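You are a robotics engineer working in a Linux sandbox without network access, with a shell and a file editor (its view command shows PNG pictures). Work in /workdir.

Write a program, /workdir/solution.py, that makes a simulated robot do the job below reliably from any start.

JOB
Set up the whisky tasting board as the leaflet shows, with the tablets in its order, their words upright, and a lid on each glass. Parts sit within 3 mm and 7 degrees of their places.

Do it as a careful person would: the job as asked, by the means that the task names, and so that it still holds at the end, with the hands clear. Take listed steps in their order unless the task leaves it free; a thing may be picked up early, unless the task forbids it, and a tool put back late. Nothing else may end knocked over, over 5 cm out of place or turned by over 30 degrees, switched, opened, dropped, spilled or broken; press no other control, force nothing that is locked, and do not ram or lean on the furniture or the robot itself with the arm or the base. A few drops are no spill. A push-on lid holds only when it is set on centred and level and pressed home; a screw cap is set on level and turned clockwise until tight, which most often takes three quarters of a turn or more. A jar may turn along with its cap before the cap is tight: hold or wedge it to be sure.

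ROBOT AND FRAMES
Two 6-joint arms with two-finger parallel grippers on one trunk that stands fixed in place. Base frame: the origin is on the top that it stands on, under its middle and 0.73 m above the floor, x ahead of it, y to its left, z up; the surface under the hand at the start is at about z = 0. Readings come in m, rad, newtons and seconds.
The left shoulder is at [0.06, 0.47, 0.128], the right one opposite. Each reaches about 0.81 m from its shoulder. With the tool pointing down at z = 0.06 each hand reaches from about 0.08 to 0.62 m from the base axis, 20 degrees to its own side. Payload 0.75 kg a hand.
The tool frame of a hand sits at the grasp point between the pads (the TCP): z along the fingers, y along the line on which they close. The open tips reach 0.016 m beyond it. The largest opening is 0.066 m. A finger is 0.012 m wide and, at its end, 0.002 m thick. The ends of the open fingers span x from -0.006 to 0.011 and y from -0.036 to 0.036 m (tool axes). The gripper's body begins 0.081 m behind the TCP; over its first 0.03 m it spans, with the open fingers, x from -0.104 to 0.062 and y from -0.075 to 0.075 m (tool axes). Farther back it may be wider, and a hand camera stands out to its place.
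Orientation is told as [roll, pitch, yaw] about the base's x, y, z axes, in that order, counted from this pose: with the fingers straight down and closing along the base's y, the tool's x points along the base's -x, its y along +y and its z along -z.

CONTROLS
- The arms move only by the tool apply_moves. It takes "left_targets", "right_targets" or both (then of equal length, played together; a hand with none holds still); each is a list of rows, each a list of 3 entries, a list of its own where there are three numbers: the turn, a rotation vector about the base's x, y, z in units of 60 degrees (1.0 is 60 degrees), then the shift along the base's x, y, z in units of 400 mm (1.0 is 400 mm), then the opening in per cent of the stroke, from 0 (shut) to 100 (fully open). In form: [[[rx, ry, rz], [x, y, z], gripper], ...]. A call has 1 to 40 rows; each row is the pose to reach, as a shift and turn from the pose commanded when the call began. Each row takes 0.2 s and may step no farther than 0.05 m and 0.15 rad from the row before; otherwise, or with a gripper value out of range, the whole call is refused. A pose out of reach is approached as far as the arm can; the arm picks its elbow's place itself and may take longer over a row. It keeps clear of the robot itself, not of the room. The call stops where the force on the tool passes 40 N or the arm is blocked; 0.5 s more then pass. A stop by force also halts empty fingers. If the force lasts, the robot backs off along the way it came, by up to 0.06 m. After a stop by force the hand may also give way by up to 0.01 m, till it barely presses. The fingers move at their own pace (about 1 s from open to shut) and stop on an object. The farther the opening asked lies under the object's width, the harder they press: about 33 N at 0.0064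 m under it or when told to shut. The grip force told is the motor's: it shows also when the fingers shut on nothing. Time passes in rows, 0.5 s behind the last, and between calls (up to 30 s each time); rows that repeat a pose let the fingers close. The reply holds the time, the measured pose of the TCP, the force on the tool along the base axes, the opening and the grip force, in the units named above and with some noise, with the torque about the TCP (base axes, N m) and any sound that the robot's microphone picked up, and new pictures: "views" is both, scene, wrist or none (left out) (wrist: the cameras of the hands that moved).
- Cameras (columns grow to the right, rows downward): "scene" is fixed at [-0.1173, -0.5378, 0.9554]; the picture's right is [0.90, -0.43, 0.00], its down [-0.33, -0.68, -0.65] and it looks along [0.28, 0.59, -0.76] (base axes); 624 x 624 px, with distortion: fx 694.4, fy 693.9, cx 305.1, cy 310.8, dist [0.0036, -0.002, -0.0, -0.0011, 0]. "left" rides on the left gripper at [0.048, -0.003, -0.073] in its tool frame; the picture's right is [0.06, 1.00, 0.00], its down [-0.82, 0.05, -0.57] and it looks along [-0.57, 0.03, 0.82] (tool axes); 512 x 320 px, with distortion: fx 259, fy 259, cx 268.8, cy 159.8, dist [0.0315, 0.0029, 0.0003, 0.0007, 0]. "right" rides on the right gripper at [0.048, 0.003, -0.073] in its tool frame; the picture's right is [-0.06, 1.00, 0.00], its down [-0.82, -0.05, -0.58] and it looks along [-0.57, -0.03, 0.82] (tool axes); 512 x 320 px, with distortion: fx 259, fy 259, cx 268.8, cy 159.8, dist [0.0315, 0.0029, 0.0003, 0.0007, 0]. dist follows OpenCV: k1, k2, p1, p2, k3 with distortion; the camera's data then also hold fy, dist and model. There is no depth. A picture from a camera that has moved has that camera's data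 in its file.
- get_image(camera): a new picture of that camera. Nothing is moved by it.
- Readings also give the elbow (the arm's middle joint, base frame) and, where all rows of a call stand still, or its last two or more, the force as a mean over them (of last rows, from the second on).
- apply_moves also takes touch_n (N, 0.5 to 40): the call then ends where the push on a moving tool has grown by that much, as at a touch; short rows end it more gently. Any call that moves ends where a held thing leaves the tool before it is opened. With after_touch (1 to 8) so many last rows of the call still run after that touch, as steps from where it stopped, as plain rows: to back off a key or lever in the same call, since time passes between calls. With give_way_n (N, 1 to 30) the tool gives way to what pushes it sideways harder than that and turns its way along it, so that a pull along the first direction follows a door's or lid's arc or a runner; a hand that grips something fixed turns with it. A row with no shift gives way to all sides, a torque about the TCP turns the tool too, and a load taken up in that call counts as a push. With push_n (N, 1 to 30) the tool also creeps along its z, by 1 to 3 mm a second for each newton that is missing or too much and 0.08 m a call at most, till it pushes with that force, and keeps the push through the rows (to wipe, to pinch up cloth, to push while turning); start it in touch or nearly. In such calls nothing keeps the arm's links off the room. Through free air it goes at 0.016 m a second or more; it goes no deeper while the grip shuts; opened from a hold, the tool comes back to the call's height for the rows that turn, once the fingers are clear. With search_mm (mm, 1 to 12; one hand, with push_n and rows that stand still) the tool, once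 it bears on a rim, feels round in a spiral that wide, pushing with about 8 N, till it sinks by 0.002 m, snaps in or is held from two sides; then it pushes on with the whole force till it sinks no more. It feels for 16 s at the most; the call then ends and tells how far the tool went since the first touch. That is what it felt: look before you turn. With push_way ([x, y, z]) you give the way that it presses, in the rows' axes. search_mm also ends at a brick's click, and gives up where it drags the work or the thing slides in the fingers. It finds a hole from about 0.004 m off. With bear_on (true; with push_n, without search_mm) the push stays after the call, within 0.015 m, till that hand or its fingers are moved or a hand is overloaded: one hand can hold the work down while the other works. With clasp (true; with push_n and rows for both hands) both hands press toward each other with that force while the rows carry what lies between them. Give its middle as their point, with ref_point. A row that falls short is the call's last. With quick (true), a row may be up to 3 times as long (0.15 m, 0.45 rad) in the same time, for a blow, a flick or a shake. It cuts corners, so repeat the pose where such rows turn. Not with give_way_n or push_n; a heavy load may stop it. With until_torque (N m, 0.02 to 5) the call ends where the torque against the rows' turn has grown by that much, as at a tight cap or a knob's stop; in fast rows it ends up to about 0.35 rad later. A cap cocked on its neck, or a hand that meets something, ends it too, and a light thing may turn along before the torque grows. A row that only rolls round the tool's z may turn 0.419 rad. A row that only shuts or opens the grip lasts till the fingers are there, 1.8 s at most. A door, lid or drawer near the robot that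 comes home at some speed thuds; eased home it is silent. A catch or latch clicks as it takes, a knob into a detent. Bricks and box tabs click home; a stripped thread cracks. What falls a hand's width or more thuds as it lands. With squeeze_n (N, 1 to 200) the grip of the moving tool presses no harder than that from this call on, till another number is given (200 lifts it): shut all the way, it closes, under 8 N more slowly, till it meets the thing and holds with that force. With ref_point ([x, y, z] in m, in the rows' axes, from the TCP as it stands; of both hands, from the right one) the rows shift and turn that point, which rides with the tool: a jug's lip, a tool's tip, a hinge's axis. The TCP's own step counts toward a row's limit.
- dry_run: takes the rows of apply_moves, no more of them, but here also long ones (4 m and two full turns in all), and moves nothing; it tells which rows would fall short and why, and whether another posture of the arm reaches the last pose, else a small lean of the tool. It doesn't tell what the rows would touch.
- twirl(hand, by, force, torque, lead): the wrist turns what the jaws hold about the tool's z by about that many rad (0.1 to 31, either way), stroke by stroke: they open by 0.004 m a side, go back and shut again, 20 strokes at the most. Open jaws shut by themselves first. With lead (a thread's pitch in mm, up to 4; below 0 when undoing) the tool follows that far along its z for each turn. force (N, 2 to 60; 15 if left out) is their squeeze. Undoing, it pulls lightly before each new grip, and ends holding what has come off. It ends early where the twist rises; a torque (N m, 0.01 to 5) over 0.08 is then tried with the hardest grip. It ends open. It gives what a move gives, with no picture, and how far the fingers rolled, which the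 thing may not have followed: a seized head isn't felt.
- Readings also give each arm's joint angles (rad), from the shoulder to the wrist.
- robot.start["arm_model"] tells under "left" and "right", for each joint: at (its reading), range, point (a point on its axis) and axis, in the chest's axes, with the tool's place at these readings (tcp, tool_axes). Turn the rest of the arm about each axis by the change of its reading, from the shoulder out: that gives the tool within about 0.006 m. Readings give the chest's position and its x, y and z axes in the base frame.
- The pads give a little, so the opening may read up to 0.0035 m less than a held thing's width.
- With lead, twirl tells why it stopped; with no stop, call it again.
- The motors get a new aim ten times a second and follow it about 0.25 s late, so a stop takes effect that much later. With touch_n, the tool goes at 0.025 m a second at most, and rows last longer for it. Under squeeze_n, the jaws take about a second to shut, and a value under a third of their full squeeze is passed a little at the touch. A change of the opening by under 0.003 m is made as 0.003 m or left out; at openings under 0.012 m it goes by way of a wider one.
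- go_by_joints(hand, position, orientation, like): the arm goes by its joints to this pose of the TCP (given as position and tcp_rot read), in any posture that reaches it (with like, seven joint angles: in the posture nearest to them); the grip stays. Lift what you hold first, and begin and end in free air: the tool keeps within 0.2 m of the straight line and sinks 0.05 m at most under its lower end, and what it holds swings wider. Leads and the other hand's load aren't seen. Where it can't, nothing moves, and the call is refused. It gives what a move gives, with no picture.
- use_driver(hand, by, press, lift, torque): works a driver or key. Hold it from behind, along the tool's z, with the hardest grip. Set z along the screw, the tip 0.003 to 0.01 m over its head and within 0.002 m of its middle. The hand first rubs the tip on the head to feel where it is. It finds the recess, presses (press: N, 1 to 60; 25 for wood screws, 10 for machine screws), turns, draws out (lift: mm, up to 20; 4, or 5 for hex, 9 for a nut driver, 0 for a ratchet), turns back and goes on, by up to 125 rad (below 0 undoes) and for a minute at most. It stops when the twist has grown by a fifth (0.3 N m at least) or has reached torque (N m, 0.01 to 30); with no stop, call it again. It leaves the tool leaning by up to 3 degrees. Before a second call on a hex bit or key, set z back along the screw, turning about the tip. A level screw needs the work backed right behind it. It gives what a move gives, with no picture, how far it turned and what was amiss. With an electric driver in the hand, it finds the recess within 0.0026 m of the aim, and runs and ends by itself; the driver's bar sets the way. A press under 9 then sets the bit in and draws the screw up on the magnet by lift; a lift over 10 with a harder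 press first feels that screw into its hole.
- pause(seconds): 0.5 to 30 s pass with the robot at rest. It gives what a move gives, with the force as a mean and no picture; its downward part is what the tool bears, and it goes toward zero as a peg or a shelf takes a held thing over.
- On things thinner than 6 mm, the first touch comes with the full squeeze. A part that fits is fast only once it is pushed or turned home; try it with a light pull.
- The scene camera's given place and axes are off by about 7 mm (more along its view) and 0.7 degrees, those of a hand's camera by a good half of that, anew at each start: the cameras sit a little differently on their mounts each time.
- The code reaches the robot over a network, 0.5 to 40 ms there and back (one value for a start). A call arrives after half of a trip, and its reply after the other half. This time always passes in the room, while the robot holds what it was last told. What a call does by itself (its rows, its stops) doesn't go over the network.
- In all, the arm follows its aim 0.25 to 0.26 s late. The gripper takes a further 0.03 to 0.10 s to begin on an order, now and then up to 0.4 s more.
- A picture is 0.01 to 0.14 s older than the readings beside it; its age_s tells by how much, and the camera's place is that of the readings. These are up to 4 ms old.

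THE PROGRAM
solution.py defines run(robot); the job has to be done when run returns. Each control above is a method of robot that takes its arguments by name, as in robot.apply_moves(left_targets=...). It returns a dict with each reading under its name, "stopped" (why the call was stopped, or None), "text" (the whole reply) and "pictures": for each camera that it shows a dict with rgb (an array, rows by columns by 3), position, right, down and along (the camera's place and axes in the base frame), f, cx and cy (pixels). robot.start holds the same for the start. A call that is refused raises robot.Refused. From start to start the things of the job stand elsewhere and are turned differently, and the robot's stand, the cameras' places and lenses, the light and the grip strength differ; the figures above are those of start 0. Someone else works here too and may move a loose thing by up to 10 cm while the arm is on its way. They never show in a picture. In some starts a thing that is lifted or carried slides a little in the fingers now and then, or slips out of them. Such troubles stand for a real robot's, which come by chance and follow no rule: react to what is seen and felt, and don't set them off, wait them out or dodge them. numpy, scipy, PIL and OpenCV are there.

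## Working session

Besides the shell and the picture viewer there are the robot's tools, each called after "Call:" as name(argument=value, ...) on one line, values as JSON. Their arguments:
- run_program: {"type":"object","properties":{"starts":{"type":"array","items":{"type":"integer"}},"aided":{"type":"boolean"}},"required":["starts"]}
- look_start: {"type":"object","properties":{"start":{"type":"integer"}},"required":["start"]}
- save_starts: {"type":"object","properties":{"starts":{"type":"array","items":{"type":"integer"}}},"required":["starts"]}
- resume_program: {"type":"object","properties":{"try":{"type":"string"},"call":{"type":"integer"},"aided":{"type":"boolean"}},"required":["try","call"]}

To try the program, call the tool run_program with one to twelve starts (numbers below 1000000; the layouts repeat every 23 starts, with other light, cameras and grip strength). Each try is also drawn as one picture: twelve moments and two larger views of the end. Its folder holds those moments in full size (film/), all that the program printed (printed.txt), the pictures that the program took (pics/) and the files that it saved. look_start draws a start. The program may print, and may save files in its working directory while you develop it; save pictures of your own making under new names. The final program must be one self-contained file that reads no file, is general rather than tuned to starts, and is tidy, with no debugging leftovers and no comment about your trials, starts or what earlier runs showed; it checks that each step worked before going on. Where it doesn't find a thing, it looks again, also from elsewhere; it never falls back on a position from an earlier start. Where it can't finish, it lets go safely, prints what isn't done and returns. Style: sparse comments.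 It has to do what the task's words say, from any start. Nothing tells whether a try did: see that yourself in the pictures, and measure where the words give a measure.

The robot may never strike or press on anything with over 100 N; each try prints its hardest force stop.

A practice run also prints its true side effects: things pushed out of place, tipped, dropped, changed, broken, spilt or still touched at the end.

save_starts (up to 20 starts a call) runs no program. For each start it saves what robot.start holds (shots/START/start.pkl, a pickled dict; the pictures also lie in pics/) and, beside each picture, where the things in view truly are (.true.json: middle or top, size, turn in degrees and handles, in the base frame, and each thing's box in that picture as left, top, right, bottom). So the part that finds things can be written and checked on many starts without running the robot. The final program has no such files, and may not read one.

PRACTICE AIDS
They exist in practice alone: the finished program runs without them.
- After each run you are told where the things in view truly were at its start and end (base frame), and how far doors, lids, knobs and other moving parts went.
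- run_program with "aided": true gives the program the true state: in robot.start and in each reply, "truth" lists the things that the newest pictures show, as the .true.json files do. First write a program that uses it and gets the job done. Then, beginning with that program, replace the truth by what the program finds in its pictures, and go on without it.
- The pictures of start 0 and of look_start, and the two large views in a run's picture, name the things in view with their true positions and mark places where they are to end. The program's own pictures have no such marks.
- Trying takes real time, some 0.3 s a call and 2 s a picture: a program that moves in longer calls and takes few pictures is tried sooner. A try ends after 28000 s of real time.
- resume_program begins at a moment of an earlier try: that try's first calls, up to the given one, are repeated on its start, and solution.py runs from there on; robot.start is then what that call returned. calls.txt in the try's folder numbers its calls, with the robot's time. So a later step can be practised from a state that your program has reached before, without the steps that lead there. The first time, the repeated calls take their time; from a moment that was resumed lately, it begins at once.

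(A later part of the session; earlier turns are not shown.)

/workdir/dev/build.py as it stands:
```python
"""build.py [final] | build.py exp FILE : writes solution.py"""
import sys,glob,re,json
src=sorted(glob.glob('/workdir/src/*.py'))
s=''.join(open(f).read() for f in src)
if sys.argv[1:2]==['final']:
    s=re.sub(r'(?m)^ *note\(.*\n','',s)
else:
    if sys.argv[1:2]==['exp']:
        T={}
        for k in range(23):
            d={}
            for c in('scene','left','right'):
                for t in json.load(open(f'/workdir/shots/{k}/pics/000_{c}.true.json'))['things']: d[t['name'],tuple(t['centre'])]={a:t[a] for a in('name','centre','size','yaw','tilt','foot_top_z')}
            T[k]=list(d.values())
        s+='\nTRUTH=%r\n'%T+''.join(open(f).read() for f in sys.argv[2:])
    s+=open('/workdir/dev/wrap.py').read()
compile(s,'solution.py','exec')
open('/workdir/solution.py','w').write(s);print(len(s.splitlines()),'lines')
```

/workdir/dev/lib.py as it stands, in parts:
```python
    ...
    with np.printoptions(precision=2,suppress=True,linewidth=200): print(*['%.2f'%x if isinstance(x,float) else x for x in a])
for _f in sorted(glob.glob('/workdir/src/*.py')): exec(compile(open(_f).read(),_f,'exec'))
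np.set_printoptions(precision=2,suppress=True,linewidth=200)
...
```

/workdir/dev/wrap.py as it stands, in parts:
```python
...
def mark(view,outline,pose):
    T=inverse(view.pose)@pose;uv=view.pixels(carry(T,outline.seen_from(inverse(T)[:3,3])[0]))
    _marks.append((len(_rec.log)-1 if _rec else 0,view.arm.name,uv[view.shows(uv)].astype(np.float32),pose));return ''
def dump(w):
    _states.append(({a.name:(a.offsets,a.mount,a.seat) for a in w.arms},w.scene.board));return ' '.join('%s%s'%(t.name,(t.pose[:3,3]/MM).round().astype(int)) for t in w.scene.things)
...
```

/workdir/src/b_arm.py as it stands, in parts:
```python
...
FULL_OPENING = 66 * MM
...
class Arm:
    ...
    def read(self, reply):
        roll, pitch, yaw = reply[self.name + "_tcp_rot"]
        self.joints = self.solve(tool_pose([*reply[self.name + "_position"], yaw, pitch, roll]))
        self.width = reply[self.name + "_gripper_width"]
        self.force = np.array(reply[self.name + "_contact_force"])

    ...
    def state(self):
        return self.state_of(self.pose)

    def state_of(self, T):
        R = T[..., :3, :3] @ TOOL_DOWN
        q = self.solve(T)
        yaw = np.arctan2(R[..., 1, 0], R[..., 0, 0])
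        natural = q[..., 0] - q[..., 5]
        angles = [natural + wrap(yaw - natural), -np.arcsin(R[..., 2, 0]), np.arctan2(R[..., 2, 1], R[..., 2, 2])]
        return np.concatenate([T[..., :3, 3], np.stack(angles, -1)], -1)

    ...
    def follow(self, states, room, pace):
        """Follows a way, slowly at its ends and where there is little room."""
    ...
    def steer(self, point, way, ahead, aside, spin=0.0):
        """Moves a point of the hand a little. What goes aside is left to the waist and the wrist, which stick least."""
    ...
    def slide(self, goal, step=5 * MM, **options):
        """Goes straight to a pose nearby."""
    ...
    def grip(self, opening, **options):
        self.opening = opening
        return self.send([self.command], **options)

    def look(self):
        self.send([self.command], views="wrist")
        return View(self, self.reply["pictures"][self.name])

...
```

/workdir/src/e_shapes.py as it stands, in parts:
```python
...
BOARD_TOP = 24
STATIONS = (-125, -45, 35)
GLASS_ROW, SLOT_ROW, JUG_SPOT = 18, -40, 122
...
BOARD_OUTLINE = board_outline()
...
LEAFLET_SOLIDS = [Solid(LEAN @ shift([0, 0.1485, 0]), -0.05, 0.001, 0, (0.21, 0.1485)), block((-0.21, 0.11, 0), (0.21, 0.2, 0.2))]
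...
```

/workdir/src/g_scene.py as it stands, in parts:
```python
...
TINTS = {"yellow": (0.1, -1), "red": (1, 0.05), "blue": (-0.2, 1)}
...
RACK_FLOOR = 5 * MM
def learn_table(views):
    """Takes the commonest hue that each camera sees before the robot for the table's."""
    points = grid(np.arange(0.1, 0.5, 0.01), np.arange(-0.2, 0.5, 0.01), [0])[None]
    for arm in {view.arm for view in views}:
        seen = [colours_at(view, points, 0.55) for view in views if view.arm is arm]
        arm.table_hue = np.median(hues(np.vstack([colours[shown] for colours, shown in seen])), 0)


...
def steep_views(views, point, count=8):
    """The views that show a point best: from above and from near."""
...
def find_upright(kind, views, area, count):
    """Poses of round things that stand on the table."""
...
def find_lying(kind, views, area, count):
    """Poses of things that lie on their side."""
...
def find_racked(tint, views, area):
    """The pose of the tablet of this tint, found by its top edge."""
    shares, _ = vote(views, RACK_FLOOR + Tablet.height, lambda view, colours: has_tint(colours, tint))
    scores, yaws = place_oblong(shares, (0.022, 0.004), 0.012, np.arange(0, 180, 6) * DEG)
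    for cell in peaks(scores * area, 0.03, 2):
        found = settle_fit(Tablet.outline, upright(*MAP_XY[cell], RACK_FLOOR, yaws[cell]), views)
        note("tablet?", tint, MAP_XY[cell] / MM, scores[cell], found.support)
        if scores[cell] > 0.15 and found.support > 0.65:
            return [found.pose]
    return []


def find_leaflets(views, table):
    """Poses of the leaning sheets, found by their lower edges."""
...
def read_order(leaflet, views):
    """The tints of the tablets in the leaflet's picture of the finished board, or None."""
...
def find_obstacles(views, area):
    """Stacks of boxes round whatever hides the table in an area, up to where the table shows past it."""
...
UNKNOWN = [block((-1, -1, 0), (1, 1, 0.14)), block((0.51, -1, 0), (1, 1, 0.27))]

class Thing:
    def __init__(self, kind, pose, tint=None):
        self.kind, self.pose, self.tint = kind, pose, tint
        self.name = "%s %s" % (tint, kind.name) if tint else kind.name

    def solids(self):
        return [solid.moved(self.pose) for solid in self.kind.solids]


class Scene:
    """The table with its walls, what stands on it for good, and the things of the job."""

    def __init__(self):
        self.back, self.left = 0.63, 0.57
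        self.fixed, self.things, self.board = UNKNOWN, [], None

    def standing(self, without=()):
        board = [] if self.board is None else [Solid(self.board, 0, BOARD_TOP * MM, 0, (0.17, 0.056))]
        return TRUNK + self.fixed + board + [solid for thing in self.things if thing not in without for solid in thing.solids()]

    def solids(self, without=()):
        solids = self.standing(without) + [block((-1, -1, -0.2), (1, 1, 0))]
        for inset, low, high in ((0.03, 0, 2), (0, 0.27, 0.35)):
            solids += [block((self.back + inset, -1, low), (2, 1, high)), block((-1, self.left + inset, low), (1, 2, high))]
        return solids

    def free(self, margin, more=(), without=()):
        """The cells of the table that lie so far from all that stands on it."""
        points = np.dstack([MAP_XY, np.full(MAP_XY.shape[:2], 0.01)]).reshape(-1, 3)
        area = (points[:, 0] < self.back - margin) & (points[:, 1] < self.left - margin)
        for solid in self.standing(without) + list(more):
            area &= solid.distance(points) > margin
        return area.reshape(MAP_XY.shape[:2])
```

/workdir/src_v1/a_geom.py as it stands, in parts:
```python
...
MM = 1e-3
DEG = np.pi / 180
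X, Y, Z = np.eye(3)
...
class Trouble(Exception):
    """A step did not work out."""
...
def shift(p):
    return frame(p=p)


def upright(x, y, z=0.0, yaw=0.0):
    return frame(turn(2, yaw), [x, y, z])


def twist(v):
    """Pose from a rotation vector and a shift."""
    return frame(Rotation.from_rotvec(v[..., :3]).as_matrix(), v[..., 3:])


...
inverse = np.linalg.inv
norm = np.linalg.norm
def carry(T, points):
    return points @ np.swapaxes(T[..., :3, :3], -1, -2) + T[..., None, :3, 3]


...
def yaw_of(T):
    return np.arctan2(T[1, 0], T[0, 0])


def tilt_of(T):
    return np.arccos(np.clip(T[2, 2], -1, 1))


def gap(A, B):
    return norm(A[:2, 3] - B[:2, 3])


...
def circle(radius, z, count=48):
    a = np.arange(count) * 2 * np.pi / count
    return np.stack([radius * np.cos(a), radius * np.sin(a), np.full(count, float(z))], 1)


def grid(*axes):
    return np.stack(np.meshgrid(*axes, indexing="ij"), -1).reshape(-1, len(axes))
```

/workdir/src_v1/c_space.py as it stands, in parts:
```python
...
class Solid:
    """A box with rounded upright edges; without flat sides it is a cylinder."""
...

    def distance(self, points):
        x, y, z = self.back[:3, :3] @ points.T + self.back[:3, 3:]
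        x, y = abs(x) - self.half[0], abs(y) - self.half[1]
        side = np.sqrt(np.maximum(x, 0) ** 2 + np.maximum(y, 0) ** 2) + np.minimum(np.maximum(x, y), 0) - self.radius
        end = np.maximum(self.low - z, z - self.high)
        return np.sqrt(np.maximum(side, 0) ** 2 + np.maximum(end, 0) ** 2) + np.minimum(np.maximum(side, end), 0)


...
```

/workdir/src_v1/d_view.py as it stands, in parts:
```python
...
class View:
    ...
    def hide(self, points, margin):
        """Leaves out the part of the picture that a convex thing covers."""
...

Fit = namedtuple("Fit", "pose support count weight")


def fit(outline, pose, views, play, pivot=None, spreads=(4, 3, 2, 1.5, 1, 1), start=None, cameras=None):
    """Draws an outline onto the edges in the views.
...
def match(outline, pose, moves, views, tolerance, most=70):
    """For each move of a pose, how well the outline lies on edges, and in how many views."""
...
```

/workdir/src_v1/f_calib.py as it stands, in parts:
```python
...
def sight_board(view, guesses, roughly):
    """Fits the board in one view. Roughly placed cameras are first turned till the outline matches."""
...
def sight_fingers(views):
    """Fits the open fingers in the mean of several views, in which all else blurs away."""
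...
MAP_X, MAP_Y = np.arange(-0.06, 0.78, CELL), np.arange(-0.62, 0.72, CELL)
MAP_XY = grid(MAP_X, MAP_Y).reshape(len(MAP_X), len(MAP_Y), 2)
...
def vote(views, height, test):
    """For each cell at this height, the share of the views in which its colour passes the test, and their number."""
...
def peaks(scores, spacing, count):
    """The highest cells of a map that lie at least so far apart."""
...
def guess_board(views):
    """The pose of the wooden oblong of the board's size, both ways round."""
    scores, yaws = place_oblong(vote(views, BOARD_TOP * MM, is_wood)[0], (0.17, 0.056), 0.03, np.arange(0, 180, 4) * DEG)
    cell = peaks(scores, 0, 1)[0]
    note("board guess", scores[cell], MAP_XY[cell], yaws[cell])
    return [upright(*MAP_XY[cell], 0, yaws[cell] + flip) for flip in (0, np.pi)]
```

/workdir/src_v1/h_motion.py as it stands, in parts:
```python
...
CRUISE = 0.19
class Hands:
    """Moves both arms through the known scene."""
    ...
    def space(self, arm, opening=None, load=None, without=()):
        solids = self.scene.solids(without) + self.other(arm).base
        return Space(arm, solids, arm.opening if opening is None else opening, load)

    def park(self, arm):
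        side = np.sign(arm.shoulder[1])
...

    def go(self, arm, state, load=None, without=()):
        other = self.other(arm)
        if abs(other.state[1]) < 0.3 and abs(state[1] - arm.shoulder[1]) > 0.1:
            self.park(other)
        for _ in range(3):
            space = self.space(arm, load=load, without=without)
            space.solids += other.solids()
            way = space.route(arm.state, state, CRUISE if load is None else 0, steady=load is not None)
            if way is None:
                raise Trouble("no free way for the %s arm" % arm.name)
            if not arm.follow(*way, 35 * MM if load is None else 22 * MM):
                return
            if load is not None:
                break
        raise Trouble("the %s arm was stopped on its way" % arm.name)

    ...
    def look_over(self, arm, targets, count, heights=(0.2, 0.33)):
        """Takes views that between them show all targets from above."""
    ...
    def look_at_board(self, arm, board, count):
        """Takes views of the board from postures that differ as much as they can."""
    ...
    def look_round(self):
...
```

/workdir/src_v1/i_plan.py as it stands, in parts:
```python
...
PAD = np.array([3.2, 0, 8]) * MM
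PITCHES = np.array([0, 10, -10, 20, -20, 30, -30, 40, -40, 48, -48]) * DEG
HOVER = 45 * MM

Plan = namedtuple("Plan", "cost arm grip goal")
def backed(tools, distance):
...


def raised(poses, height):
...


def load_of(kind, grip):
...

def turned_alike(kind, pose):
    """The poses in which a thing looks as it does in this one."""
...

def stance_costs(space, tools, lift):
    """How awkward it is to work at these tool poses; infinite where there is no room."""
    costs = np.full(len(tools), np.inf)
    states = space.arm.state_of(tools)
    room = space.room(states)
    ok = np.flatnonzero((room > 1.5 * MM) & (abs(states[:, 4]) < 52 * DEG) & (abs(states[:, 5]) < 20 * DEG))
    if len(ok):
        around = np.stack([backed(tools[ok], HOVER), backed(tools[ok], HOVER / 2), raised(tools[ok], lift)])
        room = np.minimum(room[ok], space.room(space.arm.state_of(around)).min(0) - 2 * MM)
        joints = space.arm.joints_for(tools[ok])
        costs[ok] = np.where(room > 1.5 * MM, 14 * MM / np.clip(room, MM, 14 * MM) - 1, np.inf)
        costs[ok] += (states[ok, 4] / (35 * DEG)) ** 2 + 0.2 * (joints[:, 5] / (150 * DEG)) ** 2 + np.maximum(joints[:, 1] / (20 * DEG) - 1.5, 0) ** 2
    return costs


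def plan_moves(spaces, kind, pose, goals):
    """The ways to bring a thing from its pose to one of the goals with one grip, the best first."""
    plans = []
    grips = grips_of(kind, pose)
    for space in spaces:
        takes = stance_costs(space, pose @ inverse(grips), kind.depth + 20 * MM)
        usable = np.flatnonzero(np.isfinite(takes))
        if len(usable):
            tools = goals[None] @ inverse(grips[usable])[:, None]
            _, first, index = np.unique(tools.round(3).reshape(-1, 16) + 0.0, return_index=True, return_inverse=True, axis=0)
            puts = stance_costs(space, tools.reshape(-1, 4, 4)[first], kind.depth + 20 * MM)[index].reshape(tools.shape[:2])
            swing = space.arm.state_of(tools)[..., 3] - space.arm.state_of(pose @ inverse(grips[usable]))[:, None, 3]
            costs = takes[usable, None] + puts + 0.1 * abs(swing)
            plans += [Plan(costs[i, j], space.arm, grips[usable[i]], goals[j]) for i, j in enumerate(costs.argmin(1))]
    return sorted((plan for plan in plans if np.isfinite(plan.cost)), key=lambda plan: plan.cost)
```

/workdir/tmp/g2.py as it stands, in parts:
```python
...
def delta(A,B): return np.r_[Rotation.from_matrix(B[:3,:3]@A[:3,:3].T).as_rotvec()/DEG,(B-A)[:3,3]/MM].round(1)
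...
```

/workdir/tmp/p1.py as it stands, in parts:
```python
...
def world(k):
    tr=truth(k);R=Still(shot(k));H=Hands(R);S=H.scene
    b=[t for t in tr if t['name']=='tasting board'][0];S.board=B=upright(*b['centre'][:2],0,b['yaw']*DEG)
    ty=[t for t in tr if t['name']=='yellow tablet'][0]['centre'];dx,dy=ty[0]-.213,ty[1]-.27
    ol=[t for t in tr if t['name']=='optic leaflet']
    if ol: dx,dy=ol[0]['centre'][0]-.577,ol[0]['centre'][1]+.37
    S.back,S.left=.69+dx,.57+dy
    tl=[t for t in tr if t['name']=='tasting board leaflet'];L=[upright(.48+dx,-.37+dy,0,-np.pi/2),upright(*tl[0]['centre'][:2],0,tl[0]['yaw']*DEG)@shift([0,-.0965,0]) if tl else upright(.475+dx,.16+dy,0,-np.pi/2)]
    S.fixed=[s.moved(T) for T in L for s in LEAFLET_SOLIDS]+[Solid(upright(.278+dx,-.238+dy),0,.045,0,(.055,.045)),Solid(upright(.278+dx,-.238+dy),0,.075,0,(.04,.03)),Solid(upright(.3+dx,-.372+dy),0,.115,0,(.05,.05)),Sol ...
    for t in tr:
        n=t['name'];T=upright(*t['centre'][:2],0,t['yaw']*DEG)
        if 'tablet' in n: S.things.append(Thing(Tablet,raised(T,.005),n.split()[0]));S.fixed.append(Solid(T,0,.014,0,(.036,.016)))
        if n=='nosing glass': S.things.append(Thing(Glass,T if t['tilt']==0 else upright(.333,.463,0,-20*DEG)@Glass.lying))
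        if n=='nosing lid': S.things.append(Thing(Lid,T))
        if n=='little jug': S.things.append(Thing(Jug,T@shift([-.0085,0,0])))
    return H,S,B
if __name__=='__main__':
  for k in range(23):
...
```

```bash
cd /workdir && python3 - <<'E'
def sub(f,a,b,n=1):
    p='/workdir/src/'+f;s=open(p).read();assert s.count(a)>=1,(f,a);open(p,'w').write(s.replace(a,b) if n==0 else s.replace(a,b,n))
sub('g_scene.py','''    shares, _ = vote(views, RACK_FLOOR''','''    shares, counts = vote(views, RACK_FLOOR''')
sub('g_scene.py','''    for cell in peaks(scores * area, 0.03, 2):
''','''    scores *= area * np.clip((counts - 1) / 4, 0, 1)
    for cell in peaks(scores, 0.03, 2):
''')
sub('g_scene.py','if scores[cell] > 0.15 and found.support > 0.65:','if scores[cell] > 0.3 and found.support > 0.62:')
s=open('/workdir/src/g_scene.py').read()
a=s.index("class Thing:");b=s.index("    def standing(")
s=s[:a]+'''class Thing:
    """A part. While it is held, grip is its pose in the tool's frame; once it sits on the board, place is where."""

    def __init__(self, kind, pose, tint=None):
        self.kind, self.pose, self.tint = kind, pose, tint
        self.name = "%s %s" % (tint, kind.name) if tint else kind.name
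        self.grip = self.place = None
        self.bias = np.eye(4)

    @property
    def middle(self):
        return carry(self.pose, Z[None] * self.kind.waist)[0]

    @property
    def outline(self):
        return self.kind.outline if tilt_of(self.pose) < 0.5 else self.kind.side_outline

    def solids(self):
        return [solid.moved(self.pose) for solid in self.kind.solids]


class Scene:
    """The table with its walls, what stands on it for good, and the things of the job."""

    def __init__(self):
        self.back, self.left = 0.63, 0.57
        self.fixed, self.things, self.board = UNKNOWN, [], None

    def move_board(self, pose):
        pose = upright(*pose[:2, 3], 0, yaw_of(pose))
        for thing in self.things:
            if thing.place:
                thing.pose = pose @ inverse(self.board) @ thing.pose
        self.board = pose

    def holder(self, place):
        return next((thing for thing in self.things if thing.place is place), None)

    def mask(self, view, without=()):
        """Leaves the things out of a view."""
        for thing in self.things:
            if thing not in without:
                view.hide(np.vstack([solid.corners() for solid in thing.solids()]), 3)

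'''+s[b:]
open('/workdir/src/g_scene.py','w').write(s)
sub('c_space.py','''    def distance(self, points):''','''    def corners(self):
        rim = circle(self.radius, 0, 12)[:, None] + grid(*[(-h, h) for h in self.half], (self.low, self.high))
        return carry(self.pose, rim.reshape(-1, 3))

    def distance(self, points):''')
sub('i_plan.py','HOVER = 45 * MM\n','')
sub('i_plan.py','def stance_costs(space, tools, lift):','def stance_costs(space, kind, tools, easy_pitch=35 * DEG):')
sub('i_plan.py','backed(tools[ok], HOVER), backed(tools[ok], HOVER / 2), raised(tools[ok], lift)]','backed(tools[ok], kind.hover), backed(tools[ok], kind.hover / 2), raised(tools[ok], kind.depth + 25 * MM)]')
sub('i_plan.py','(states[ok, 4] / (35 * DEG)) ** 2','(states[ok, 4] / easy_pitch) ** 2')
sub('i_plan.py','def plan_moves(spaces, kind, pose, goals):','def plan_moves(spaces, kind, pose, goals, easy_pitch):')
sub('i_plan.py','stance_costs(space, pose @ inverse(grips), kind.depth + 20 * MM)','stance_costs(space, kind, pose @ inverse(grips))')
sub('i_plan.py','stance_costs(space, tools.reshape(-1, 4, 4)[first], kind.depth + 20 * MM)','stance_costs(space, kind, tools.reshape(-1, 4, 4)[first], easy_pitch)')
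E
rm src/j_work.py
cat > src/j_lookout.py <<'E'


# ---------------------------------------------------------------- keeping track

WANTED = {Glass: 3, Lid: 3, Jug: 1}


class Lookout(Hands):
    """Finds the things, and finds them again."""

    def calibrate(self, views):
        """Finds the board and, from it, the errors of both arms. Adds the views that this takes."""
        guesses = guess_board(views)
        results = [sight_board(view, guesses, True) for view in views]
        flips = [flip for flip, _ in results]
        flip = int(flips.count(1) > flips.count(0))
        sightings = [seen for way, seen in results if way == flip]
        if len(sightings) < 2:
            raise Trouble("the board was not found")
        for arm in self.arms:
            more = self.look_at_board(arm, guesses[flip], 7)
            sightings += [sight_board(view, [guesses[flip]], True)[1] for view in more]
            views += more
        fingers = [sight_fingers([view for view in views if view.arm is arm]) for arm in self.arms]
        board, _ = calibrate(self.arms, guesses[flip], [s for s in sightings if s], fingers)
        for view in views:
            view.place()
        sightings = [sight_board(view, [board], False)[1] for view in views]
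        self.scene.board, misfits = calibrate(self.arms, board, [s for s in sightings if s], fingers)
        note("misfits", len(misfits), np.percentile(misfits, [50, 90, 100]))
        for view in views:
            view.place()

    def survey(self):
        scene, views = self.scene, self.look_round()
        self.calibrate(views)
        learn_table(views)
        table, counts = vote(views, 0.0, is_table)
        scene.back, scene.left = MAP_X[(table > 0.5).sum(1) > 10].max(), MAP_Y[(table > 0.5).sum(0) > 30].max()
        leaflets = find_leaflets(views, table)
        self.order = next(filter(None, (read_order(leaflet, views) for leaflet in leaflets)), None)
        if self.order is None:
            raise Trouble("the leaflet could not be read")
        scene.fixed = [solid.moved(leaflet) for leaflet in leaflets for solid in LEAFLET_SOLIDS]
        self.find_missing(views)
        before = (MAP_XY[..., 0] > 0.03) & (MAP_XY[..., 0] < min(leaflet[0, 3] for leaflet in leaflets))
        scene.fixed += find_obstacles(views, self.free(12 * MM) & (counts > 1) & (table < 0.3) & before)
        note("STATE", dump(self))

    def free(self, margin, without=()):
        return self.scene.free(margin, [solid for arm in self.arms for solid in arm.base], without)

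    def lacking(self, kind):
        return WANTED[kind] - sum(thing.kind is kind for thing in self.scene.things)

    def complete(self):
        return len(self.scene.things) == len(TINTS) + sum(WANTED.values())

    def find_missing(self, views):
        scene, counts = self.scene, vote(views, 0.0, is_table)[1]
        area = self.free(8 * MM) & (counts > 1)
        for tint in set(TINTS) - {thing.tint for thing in scene.things}:
            for pose in find_racked(tint, views, counts > 1):
                scene.things.append(Thing(Tablet, pose, tint))
                scene.fixed.append(Solid(pose, -RACK_FLOOR, 0.01, 0, (0.036, 0.016)))
        for kind in WANTED:
            if self.lacking(kind):
                scene.things += [Thing(kind, pose) for pose in find_upright(kind, views, area, self.lacking(kind))]
        if self.lacking(Glass):
            scene.things += [Thing(Glass, pose) for pose in find_lying(Glass, views, self.free(15 * MM) & (counts > 3), self.lacking(Glass))]

    def refit(self, thing, views, play=(0.3, 0.3, 3, 3, 3, 1)):
        """Corrects the pose of a resting thing; tells how well it shows there."""
        fits = [fit(thing.outline, thing.pose, views, play, shift(thing.middle), spreads) for spreads in (FINE, COARSE)]
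        found = fits[int(fits[1].support > fits[0].support + 0.05)]
        note("refit", thing.name, [round(float(f.support), 2) for f in fits], found.count, delta(thing.pose, found.pose), mark(views[0], thing.outline, found.pose))
        if found.support > 0.45:
            thing.pose = found.pose
        return found.support

    def look_again(self, spot):
        """Checks what is where, first round a spot, then everywhere till nothing is missing."""
        for attempt in range(3):
            if attempt == 0:
                arm = min(self.arms, key=lambda arm: norm(arm.shoulder[:2] - spot[:2]))
                views = self.look_over(arm, spot * [1, 1, 0] + grid(*[np.arange(-0.12, 0.13, 0.03)] * 2, [0, 0.125]), 7)
            else:
                views = self.look_round()
            for thing in list(self.scene.things):
                near = steep_views(views, thing.middle)
                if len(near) > 1 and not thing.place and self.refit(thing, near) < 0.45:
                    self.scene.things.remove(thing)
            self.find_missing(views)
            note("STATE", dump(self))
            if self.complete():
                return
E
cat > src/k_handling.py <<'E'


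# ---------------------------------------------------------------- taking and putting

HELD_PLAY = (1.5, 3, 2, 3, 1, 3)
SLIDES = shift(PAD) @ twist(grid([0], np.arange(-24, 25, 3) * DEG, [0], np.arange(-9, 10) * MM, [0], np.arange(-8, 16) * MM)) @ shift(-PAD)


def advance(arm, held, goal, way, short, step=3 * MM, mouth=-np.inf):
    """Brings a frame that rides with the tool along the line through a goal, till it is so far short of it or meets something.

    Past the mouth of a hole it keeps to the line that it is on. Returns how far it still is from the goal, and by how
    much it pushes on.
    """
    pushed, target = 0.0, goal[:3, 3]
    for _ in range(40):
        now = arm.pose @ held
        error = target - now[:3, 3]
        left = error @ way
        aside = error - way * left
        if left < mouth:
            target, aside, mouth = target - aside, 0 * aside, -np.inf
        resisted = pushed > 3 * MM and -arm.force @ way > 5.5
        if (left < short + 0.8 * MM and norm(aside) < 0.4 * MM) or resisted or pushed > (1.5 if left < 1.2 * MM else 9) * MM:
            break
        ahead = np.clip(left - short, 0, step) * (left > short + 0.5 * MM)
        spin = Rotation.from_matrix(goal[:3, :3] @ now[:3, :3].T).as_rotvec()[2]
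        gain = 0.8 * (pushed < 1 * MM) * (abs(aside) > 0.12 * MM)
        if arm.steer(now[:3, 3], way, ahead, gain * aside, 0.6 * spin * (abs(spin) > 0.3 * DEG) * (pushed < 1 * MM)):
            raise Trouble("the %s hand was stopped" % arm.name)
        progress = (arm.pose @ held - now)[:3, 3] @ way
        pushed = pushed + ahead - progress if progress < 0.45 * ahead else 0.0
        note("  step", round(ahead / MM, 1), delta(goal, arm.pose @ held), arm.force, round(pushed / MM, 1))
    return (target - (arm.pose @ held)[:3, 3]) @ way, pushed


class Handler(Lookout):
    """Takes and puts things by sight."""

    def sight(self, arm, thing):
        view = arm.look()
        if self.refit(thing, [view]) < 0.45:
            self.scene.things.remove(thing)
            raise Trouble("the %s is not where it was" % thing.name)
        return view

    def check_hold(self, arm, thing, outline=None):
        """Looks how the thing sits in the fingers now."""
        view = arm.look()
        if abs(arm.width - thing.kind.width) > 6 * MM:
            raise Trouble("the %s is not in the fingers" % thing.name)
        outline, pivot = outline or thing.kind.in_hand, view.tool @ shift(PAD)
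        pose = view.tool @ thing.grip @ inverse(thing.bias)
        found = fit(outline, pose, [view], HELD_PLAY, pivot, FINE)
        moves = view.tool @ SLIDES @ inverse(view.tool)
        slid = fit(outline, moves[match(outline, pose, moves, [view], 2)[0].argmax()] @ pose, [view], HELD_PLAY, pivot, COARSE)
        note("in hand", thing.name, found.support, found.count, delta(pose, found.pose), "| slid", slid.support, slid.count, delta(pose, slid.pose), arm.width / MM)
        if slid.support * slid.count > 1.15 * found.support * found.count:
            found = slid
        note(mark(view, outline, found.pose))
        thing.pose = found.pose @ thing.bias
        thing.grip = inverse(view.tool) @ thing.pose
        return view

    def check_board(self, view, near):
        """The board's pose as a view shows it, which holds best near a given spot."""
        self.scene.mask(view)
        fits = [fit(BOARD_OUTLINE, self.scene.board, [view], (0.1, 0.1, 0.3 * play, play, play, 0.5), shift(near[:3, 3]), spreads)
                for play, spreads in ((0.7, (2, 1.5, 1, 1)), (4, (8, 6, 4, 3, 2, 1.5, 1)))]
        moved = fits[1].count > 25 and fits[1].support > fits[0].support + 0.12
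        found = fits[int(moved)]
        note("board", [round(float(f.support), 2) for f in fits], found.count, delta(near, found.pose @ inverse(self.scene.board) @ near), mark(view, BOARD_OUTLINE, found.pose))
        if found.count > 25 and found.support < 0.5:
            raise Trouble("the board is not where it was")
        if moved or (found.count > 80 and gap(near, found.pose @ inverse(self.scene.board) @ near) > 1 * MM):
            self.scene.move_board(found.pose)
        return found.pose

    def take(self, arm, thing, grip):
        kind = thing.kind
        arm.opening = kind.opening
        self.go(arm, arm.state_of(backed(thing.pose @ inverse(grip), kind.hover)))
        self.sight(arm, thing)
        tool = thing.pose @ inverse(grip)
        arm.slide(backed(tool, 15 * MM))
        if advance(arm, np.eye(4), tool, tool[:3, 2], 0, 4 * MM)[0] > 3 * MM:
            raise Trouble("the fingers don't get round the %s" % thing.name)
        view = self.sight(arm, thing)
        outline = thing.outline if kind is Tablet else kind.in_hand
        thing.bias = inverse(fit(outline, thing.pose, [view], HELD_PLAY, view.tool @ shift(PAD), FINE).pose) @ thing.pose
        note("bias", delta(np.eye(4), thing.bias), "in tool", delta(grip, inverse(view.tool) @ thing.pose))
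        arm.grip(0, squeeze_n=kind.squeeze)
        note("gripped", arm.width / MM, arm.reply[arm.name + "_grip_force"], delta(tool, arm.pose))
        thing.grip, thing.place, self.held = inverse(arm.pose) @ thing.pose, None, (arm, thing)
        self.check_hold(arm, thing, outline)
        if arm.slide(raised(arm.pose, kind.depth + 22 * MM)):
            raise Trouble("lifting the %s was stopped" % thing.name)
        self.check_hold(arm, thing)

    def put(self, arm, thing, goal, on_board):
        kind, local = thing.kind, inverse(self.scene.board) @ goal
        depth = kind.depth * on_board

        def aim():
            view = self.check_hold(arm, thing)
            return self.check_board(view, goal) @ local if on_board else goal

        self.go(arm, arm.state_of(raised(goal, depth + 28 * MM) @ inverse(thing.grip)), load_of(kind, thing.grip), [thing])
        for _ in range(4):
            goal = aim()
            arm.slide(raised(goal, depth + 14 * MM) @ inverse(thing.grip), 4 * MM)
            advance(arm, thing.grip, goal, -Z, depth + 6 * MM)
            goal = aim()
            advance(arm, thing.grip, goal, -Z, depth + 3 * MM)
            left, pushed = advance(arm, thing.grip, goal, -Z, -4 * MM, 2 * MM, depth - 3 * MM)
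            arm.steer(thing.pose[:3, 3], -Z, -pushed, np.zeros(3))
            self.check_hold(arm, thing, kind.outline if kind is Tablet else None)
            note("DOWN", left / MM, pushed / MM, delta(goal, thing.pose), arm.force)
            if pushed > 0 and left < 2.5 * MM and gap(goal, thing.pose) < 3 * MM and tilt_of(thing.pose) < 5 * DEG:
                return self.release(arm, thing)
            arm.slide(raised(arm.pose, depth + 25 * MM - left))
        raise Trouble("the %s does not go home" % thing.name)

    def release(self, arm, thing):
        arm.grip(thing.kind.opening)
        note("released", delta(thing.pose, arm.pose @ thing.grip))
        self.held = None
        arm.slide(backed(arm.pose, thing.kind.hover))

    def let_go(self):
        """Empties the hand after a trouble, and takes both hands up."""
        if self.held:
            (arm, thing), self.held = self.held, None
            self.scene.things.remove(thing)
            arm.grip(FULL_OPENING)
        for arm in self.arms:
            if arm.state[2] < CRUISE - 0.02:
                arm.slide(backed(arm.pose, 0.05))
E
cat > src/l_job.py <<'E'


# ---------------------------------------------------------------- the job

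LID_SEAT = 118.5 * MM
RELAY_COST = 1.5

Place = namedtuple("Place", "name kind tint local under")


def board_places(order, far_first):
    """The places on the board, in the leaflet's order of steps."""
    def local(kind, x, y):
        return upright(x * MM, y * MM, BOARD_TOP * MM - kind.depth)

    stations = STATIONS[::-1] if far_first else STATIONS
    tablets = [Place(tint + " tablet", Tablet, tint, local(Tablet, x, SLOT_ROW), None) for x, tint in zip(STATIONS, order)]
    glasses = [Place("glass %d" % (STATIONS.index(x) + 1), Glass, None, local(Glass, x, GLASS_ROW), None) for x in stations]
    lids = [Place("lid on " + glass.name, Lid, None, raised(glass.local, LID_SEAT), glass) for glass in glasses]
    return tablets + glasses + lids + [Place("jug", Jug, None, local(Jug, JUG_SPOT, 0), None)]


class Job(Handler):
    def plans(self, thing, pose, goal, exact, without=()):
        spaces = [self.space(arm, thing.kind.opening, without=[thing, *without]) for arm in self.arms]
        return plan_moves(spaces, thing.kind, pose, turned_alike(thing.kind, goal), (20 if exact else 45) * DEG)

    def relay(self, thing, goal, clear_of=None):
        """The best plan to set a thing down on the table so that it can go on to its goal from there."""
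        area = self.free(45 * MM, [thing]) & (MAP_XY[..., 0] > 0.06) & (MAP_XY[..., 0] < 0.5) & (MAP_XY[..., 1] > -0.2)
        if clear_of is not None:
            area &= norm(MAP_XY - clear_of[:2], axis=-1) > 0.15
        options = []
        for cell in peaks(self.rng.random(area.shape) * area, 0.03, 40):
            spot = upright(*MAP_XY[cell], 0, self.rng.uniform(-np.pi, np.pi))
            for first in self.plans(thing, thing.pose, spot, False)[:int(area[cell])]:
                for second in self.plans(thing, spot, goal, True)[:1]:
                    options.append(first._replace(cost=first.cost + second.cost + RELAY_COST + 2 * gap(spot, thing.pose)))
        return min(options, key=lambda plan: plan.cost, default=None)

    def goal_of(self, place):
        under = place.under and self.scene.holder(place.under)
        return upright(*under.pose[:2, 3], place.local[2, 3]) if under else self.scene.board @ place.local

    def move(self, thing, plan, on_board):
        note("MOVE", thing.name, plan.arm.name, plan.cost, "pitch", plan.arm.state_of(thing.pose @ inverse(plan.grip))[4] / DEG, plan.arm.state_of(plan.goal @ inverse(plan.grip))[4] / DEG, "from", thing.pose[:3, 3] / MM, "to", plan.goal[:3, 3] / MM, on_board)
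        self.focus = thing.middle
        self.take(plan.arm, thing, plan.grip)
        self.put(plan.arm, thing, plan.goal, on_board)
        self.focus = thing.middle
        return self.sight(plan.arm, thing)

    def fill(self, place):
        """Makes the next move toward filling a place."""
        goal = self.goal_of(place)
        loose = [thing for thing in self.scene.things if not thing.place]
        fitting = [thing for thing in loose if (thing.kind, thing.tint) == (place.kind, place.tint)]
        if not fitting:
            raise Trouble("nothing was found for the %s" % place.name)
        options = [(plan, thing, True) for thing in fitting for plan in self.plans(thing, thing.pose, goal, True)[:1]]
        if place.kind is not Tablet and all(plan.cost > 3.5 for plan, _, _ in options):
            options += [(plan, thing, False) for thing in fitting for plan in [self.relay(thing, goal)] if plan]
        if not options:
            for thing in fitting:
                for other in loose:
                    if other.kind is not Tablet and other is not thing and self.plans(thing, thing.pose, goal, True, [other]):
                        own = next(p for p in self.places if p.kind is other.kind and not self.scene.holder(p))
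                        options += [(plan, other, False) for plan in [self.relay(other, self.goal_of(own), thing.middle)] if plan]
        if not options:
            raise Trouble("no way to bring the %s" % place.name)
        plan, thing, direct = min(options, key=lambda option: option[0].cost)
        view = self.move(thing, plan, direct)
        if direct:
            self.check_board(view, goal)
            goal = self.goal_of(place)
            note("PLACED", thing.name, delta(goal, thing.pose))
            if gap(goal, thing.pose) < 3 * MM and abs(thing.pose - goal)[2, 3] < 3 * MM:
                thing.place = place

    def work(self):
        self.held, self.focus = None, None
        self.survey()
        self.places = board_places(self.order, self.scene.board[1, 0] < 0)
        troubles = 0
        for _ in range(30):
            place = next((place for place in self.places if not self.scene.holder(place)), None)
            if place is None or troubles > 3:
                break
            try:
                self.fill(place)
            except Trouble as trouble:
                note("TROUBLE", trouble)
                troubles += 1
                self.let_go()
                self.look_again(self.focus)
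        for arm in self.arms:
            self.park(arm)


def run(robot):
    Job(robot).work()
E
python3 - <<'E'
p='/workdir/src/d_view.py';s=open(p).read()
s=s.replace('''Fit = namedtuple("Fit", "pose support count weight")
''','''Fit = namedtuple("Fit", "pose support count weight")
FINE, COARSE = (3, 2, 1.5, 1.5), (8, 6, 4, 3, 2, 1.5)
''');open(p,'w').write(s)
p='/workdir/src/h_motion.py';s=open(p).read()
s=s.replace("            if not arm.follow(*way, 35 * MM if load is None else 22 * MM):","            if not arm.follow(*way, 35 * MM if load is None else 22 * MM):");open(p,'w').write(s)
E
cat > tmp/p2.py <<'E'
exec(open('tmp/p1.py').read().split("if __name__")[0].replace('H=Hands(R)','H=Job(R)'))
note=lambda*a:0
def move(self,thing,plan,on_board):
    out.append('%s%s%s%+.0f%+.0f/%.1f'%(thing.kind.name[0],'>' if on_board else '~',plan.arm.name[0].upper(),plan.arm.state_of(thing.pose@inverse(plan.grip))[4]/DEG,plan.arm.state_of(plan.goal@inverse(plan.grip))[4]/DEG,plan.cost)+('' if on_board else str((plan.goal[:2,3]/MM).round().astype(int))))
    thing.pose=plan.goal
Job.move=move;Job.check_board=lambda*a:0;delta=lambda*a:0
for k in (map(int,sys.argv[1:]) if sys.argv[1:] else range(23)):
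    H,S,B=world(k);out=[];t0=time.time();H.places=board_places(('yellow','red','blue'),B[1,0]<0)
    for _ in range(20):
        place=next((p for p in H.places if not S.holder(p)),None)
        if not place: break
        try: H.fill(place)
        except Trouble as e: out.append(str(e));break
    print(k,*out,'%.0fs'%(time.time()-t0))
E
python3 tmp/p2.py
```

```text
0 t>L-0-0/1.3 t>L-0-0/0.8 t>L-10-10/1.6 g>L-0-0/0.0 g>L-0-0/0.0 g~R-10-10/2.1[270  28] g>L-0-0/0.0 l>L-0-0/2.7 l>L-0-0/2.7 l>L-10-10/4.5 j>R+10+10/1.7 5s
1 t>L-0-0/1.3 t>L-0-0/0.8 t>L-10-10/1.6 g>L-0-0/0.0 g>L-0-0/0.0 g~R-10-10/2.1[270  28] g>L-0-0/0.0 l>L-0-0/2.7 l>L-0-0/2.7 l>L-0-0/2.7 j>R+10+10/1.6 3s
2 t>L-10-10/2.0 t>L-0-0/0.9 t>L-0-0/0.7 g>L-0-0/0.2 g>L-0-0/0.1 g~R-0-0/1.9[192 -17] g>L-0-0/0.0 l>L-0-0/2.8 l>L-0-0/2.6 l>L-0-0/3.5 j>L-10-10/0.9 3s
3 t>L-0-0/1.2 t>L-0-0/0.8 t>L+10+10/1.2 g>L-0-0/0.0 g>L-0-0/0.0 g>L+10+10/0.4 l>L-0-0/2.6 l>L-0-0/2.7 l>L-0-0/3.3 j>L+10+10/1.2 0s
4 t>L-0-0/1.3 t>L-0-0/0.8 t>L+10+10/1.2 g>L-0-0/0.0 g>L-0-0/0.1 g~R-0-0/2.3[123   7] g>L-0-0/0.1 l>L-0-0/2.7 l>L+10+10/3.5 l>L-10-10/4.2 j>R-10-10/0.8 5s
5 t>L-0-0/1.2 t>L-0-0/0.7 t>L-0-0/0.7 g>L-0-0/0.0 g>L+20+20/1.6 g~R-0-0/2.2[192 -17] g>L-0-0/0.1 l>L-0-0/2.8 l>L-10-10/5.1 l>L-20-20/6.1 j>L+10+10/1.0 11s
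6 t>L-0-0/1.3 t>L-0-0/0.8 t>L+10+10/1.2 g>L-0-0/0.0 g>L+10+10/0.3 g~R-0-0/2.2[123   7] g>L-0-0/0.1 l>L-0-0/2.7 l>L-0-0/2.7 l>L-0-0/3.3 j>R-10-10/1.6 3s
7 t>L-0-0/1.2 t>L-0-0/0.8 t>L-0-0/0.7 g>L-0-0/0.0 g>L-0-0/0.3 g>L-10-10/0.6 l>L-0-0/2.7 l>L-0-0/2.8 l~R-0-0/5.5[192 -17] l>L-0-0/2.8 j>L-0-0/0.6 3s
8 t>L-0-0/1.2 t>L-0-0/0.7 t>L-10-10/1.2 g>L-0-0/0.0 g>L-0-0/0.1 g~R-20-20/3.7[192 -17] g>L-0-0/0.1 l>L-0-0/2.7 l>L-0-0/3.4 l~R-0-0/5.6[141  25] l>L-0-0/2.7 j>L-0-0/0.6 5s
9 t>L-0-0/1.2 t>L-0-0/0.7 t>L-0-0/0.7 g>L-0-0/0.0 g~R-20-20/2.7[255  19] g>L-0-0/0.0 g~L+40-48/4.3[339 487] g>L-0-0/0.1 l>L-0-0/2.6 l>L-0-0/2.7 l>L-0-0/3.0 j>R-20-20/2.6 6s
10 t>L+10+10/1.8 t>L-0-0/0.8 t>L-10-10/1.7 g>L-0-0/0.0 g>L+10+10/1.2 g~R-10-10/2.4[132  37] g>L-0-0/0.0 l>L-0-0/2.7 l>L-0-0/2.7 l>L-0-0/2.8 j>R+10+10/2.2 3s
11 t>L-0-0/1.3 t>L-0-0/0.8 t>L-10-10/1.6 g>L-0-0/0.0 g>L-0-0/0.1 g~R-10-10/2.6[216  40] g>L-0-0/0.0 l>L-0-0/2.7 l>L-0-0/2.7 l>L+10+10/3.5 j>R+10+10/1.0 3s
12 t>L-0-0/1.2 t>L-0-0/0.7 t>L-0-0/0.7 g>L-0-0/0.0 g>L-0-0/0.1 g~R-10-10/2.2[270  28] g>L-0-0/0.0 l>L-0-0/2.6 l>L-0-0/2.7 l>L-0-0/2.7 j>L-0-0/1.6 3s
13 t>L-0-0/1.2 t>L-0-0/0.8 t>L+10+10/1.2 g>L-0-0/0.1 g>L-0-0/0.2 g~R-10-10/2.1[270  28] g>L-0-0/0.0 l>L-0-0/3.4 l>L+10+10/3.5 l>L-10-10/4.2 j>L-0-0/0.7 6s
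14 t>L+10+10/2.1 t>L-0-0/0.8 t>L+20+20/2.7 g>L-0-0/0.0 g>R+20+20/2.9 g>L+30+30/3.1 l>L-0-0/2.6 l~R-0-0/5.1[123 -17] l>L-0-0/2.7 l>L-10-10/5.2 j>L-10-10/2.0 9s
15 t>L+10+10/1.8 t>L-0-0/0.7 t>L-0-0/0.7 g>L-0-0/0.0 g>L-10-10/0.5 g>L+20+20/1.4 l>L-0-0/2.6 l>L-0-0/2.7 l>L-0-0/2.7 j>L+10+10/1.4 0s
16 t>L-0-0/1.2 t>L-0-0/0.8 t>L-0-0/0.7 g>L-0-0/0.0 g>L-0-0/0.1 g~R-10-10/2.3[270  28] g>L-0-0/0.1 l>L-0-0/2.7 l>L-0-0/3.6 l>L+20+20/4.9 j>L+10+10/1.0 10s
17 t>L-0-0/1.3 t>L-0-0/0.8 t>L+10+10/1.3 g>L-0-0/0.0 g>L-0-0/0.0 g>L-20-20/2.0 l>L-0-0/2.7 l>L-0-0/2.7 l>L-10-10/4.3 j~R-10-10/3.5[177  52] j>L-0-0/0.9 5s
18 t>L-0-0/2.5 t>L-10-10/1.7 g~L-0-0/2.1[333 457] t>L+10+10/1.2 g>L-10-10/0.4 g>L-0-0/0.0 g>L-0-0/0.0 l>R-10-10/3.7 l>L+10+10/3.5 l~R-0-0/5.4[192  -8] l>L-0-0/2.7 j>L-20-20/2.4 11s
19 t>L-0-0/1.3 t>L-20-20/2.5 t>L-10-10/1.6 g>L-0-0/0.0 g>L-0-0/0.0 g>L-0-0/0.1 l>L-0-0/2.7 l>L-0-0/2.7 l~R-0-0/5.3[192 -17] l>L-0-0/2.8 j>L-0-0/2.0 3s
20 t>L-0-0/1.3 t>L-0-0/0.8 t>L-10-10/1.6 g>L-0-0/0.0 g>L+10+10/0.4 g>L-10-10/0.8 l>L-0-0/2.7 l>L-0-0/3.3 l>L+20+20/4.9 j>L-10-10/1.1 2s
21 t>L+20+20/2.8 t>L-0-0/0.7 t>L+30+30/4.2 g>L-0-0/0.0 g>L-0-0/0.0 g>L+10+10/0.4 l>L-0-0/2.6 l>L-0-0/2.7 l>L-0-0/3.9 j~R-10-10/3.1[222  58] j>L-0-0/0.6 5s
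22 t>L+10+10/1.8 t>L-0-0/0.8 t>L-20-20/3.0 g>L-0-0/0.0 g>L-0-0/0.1 g~R-10-10/2.2[192 -17] g>L-0-0/0.1 l>L-0-0/2.6 l>L-0-0/3.0 l>L+20+20/4.9 j>R+10+10/1.4 5s
```

```bash
cd /workdir && python3 dev/build.py
```

```text
1740 lines
```

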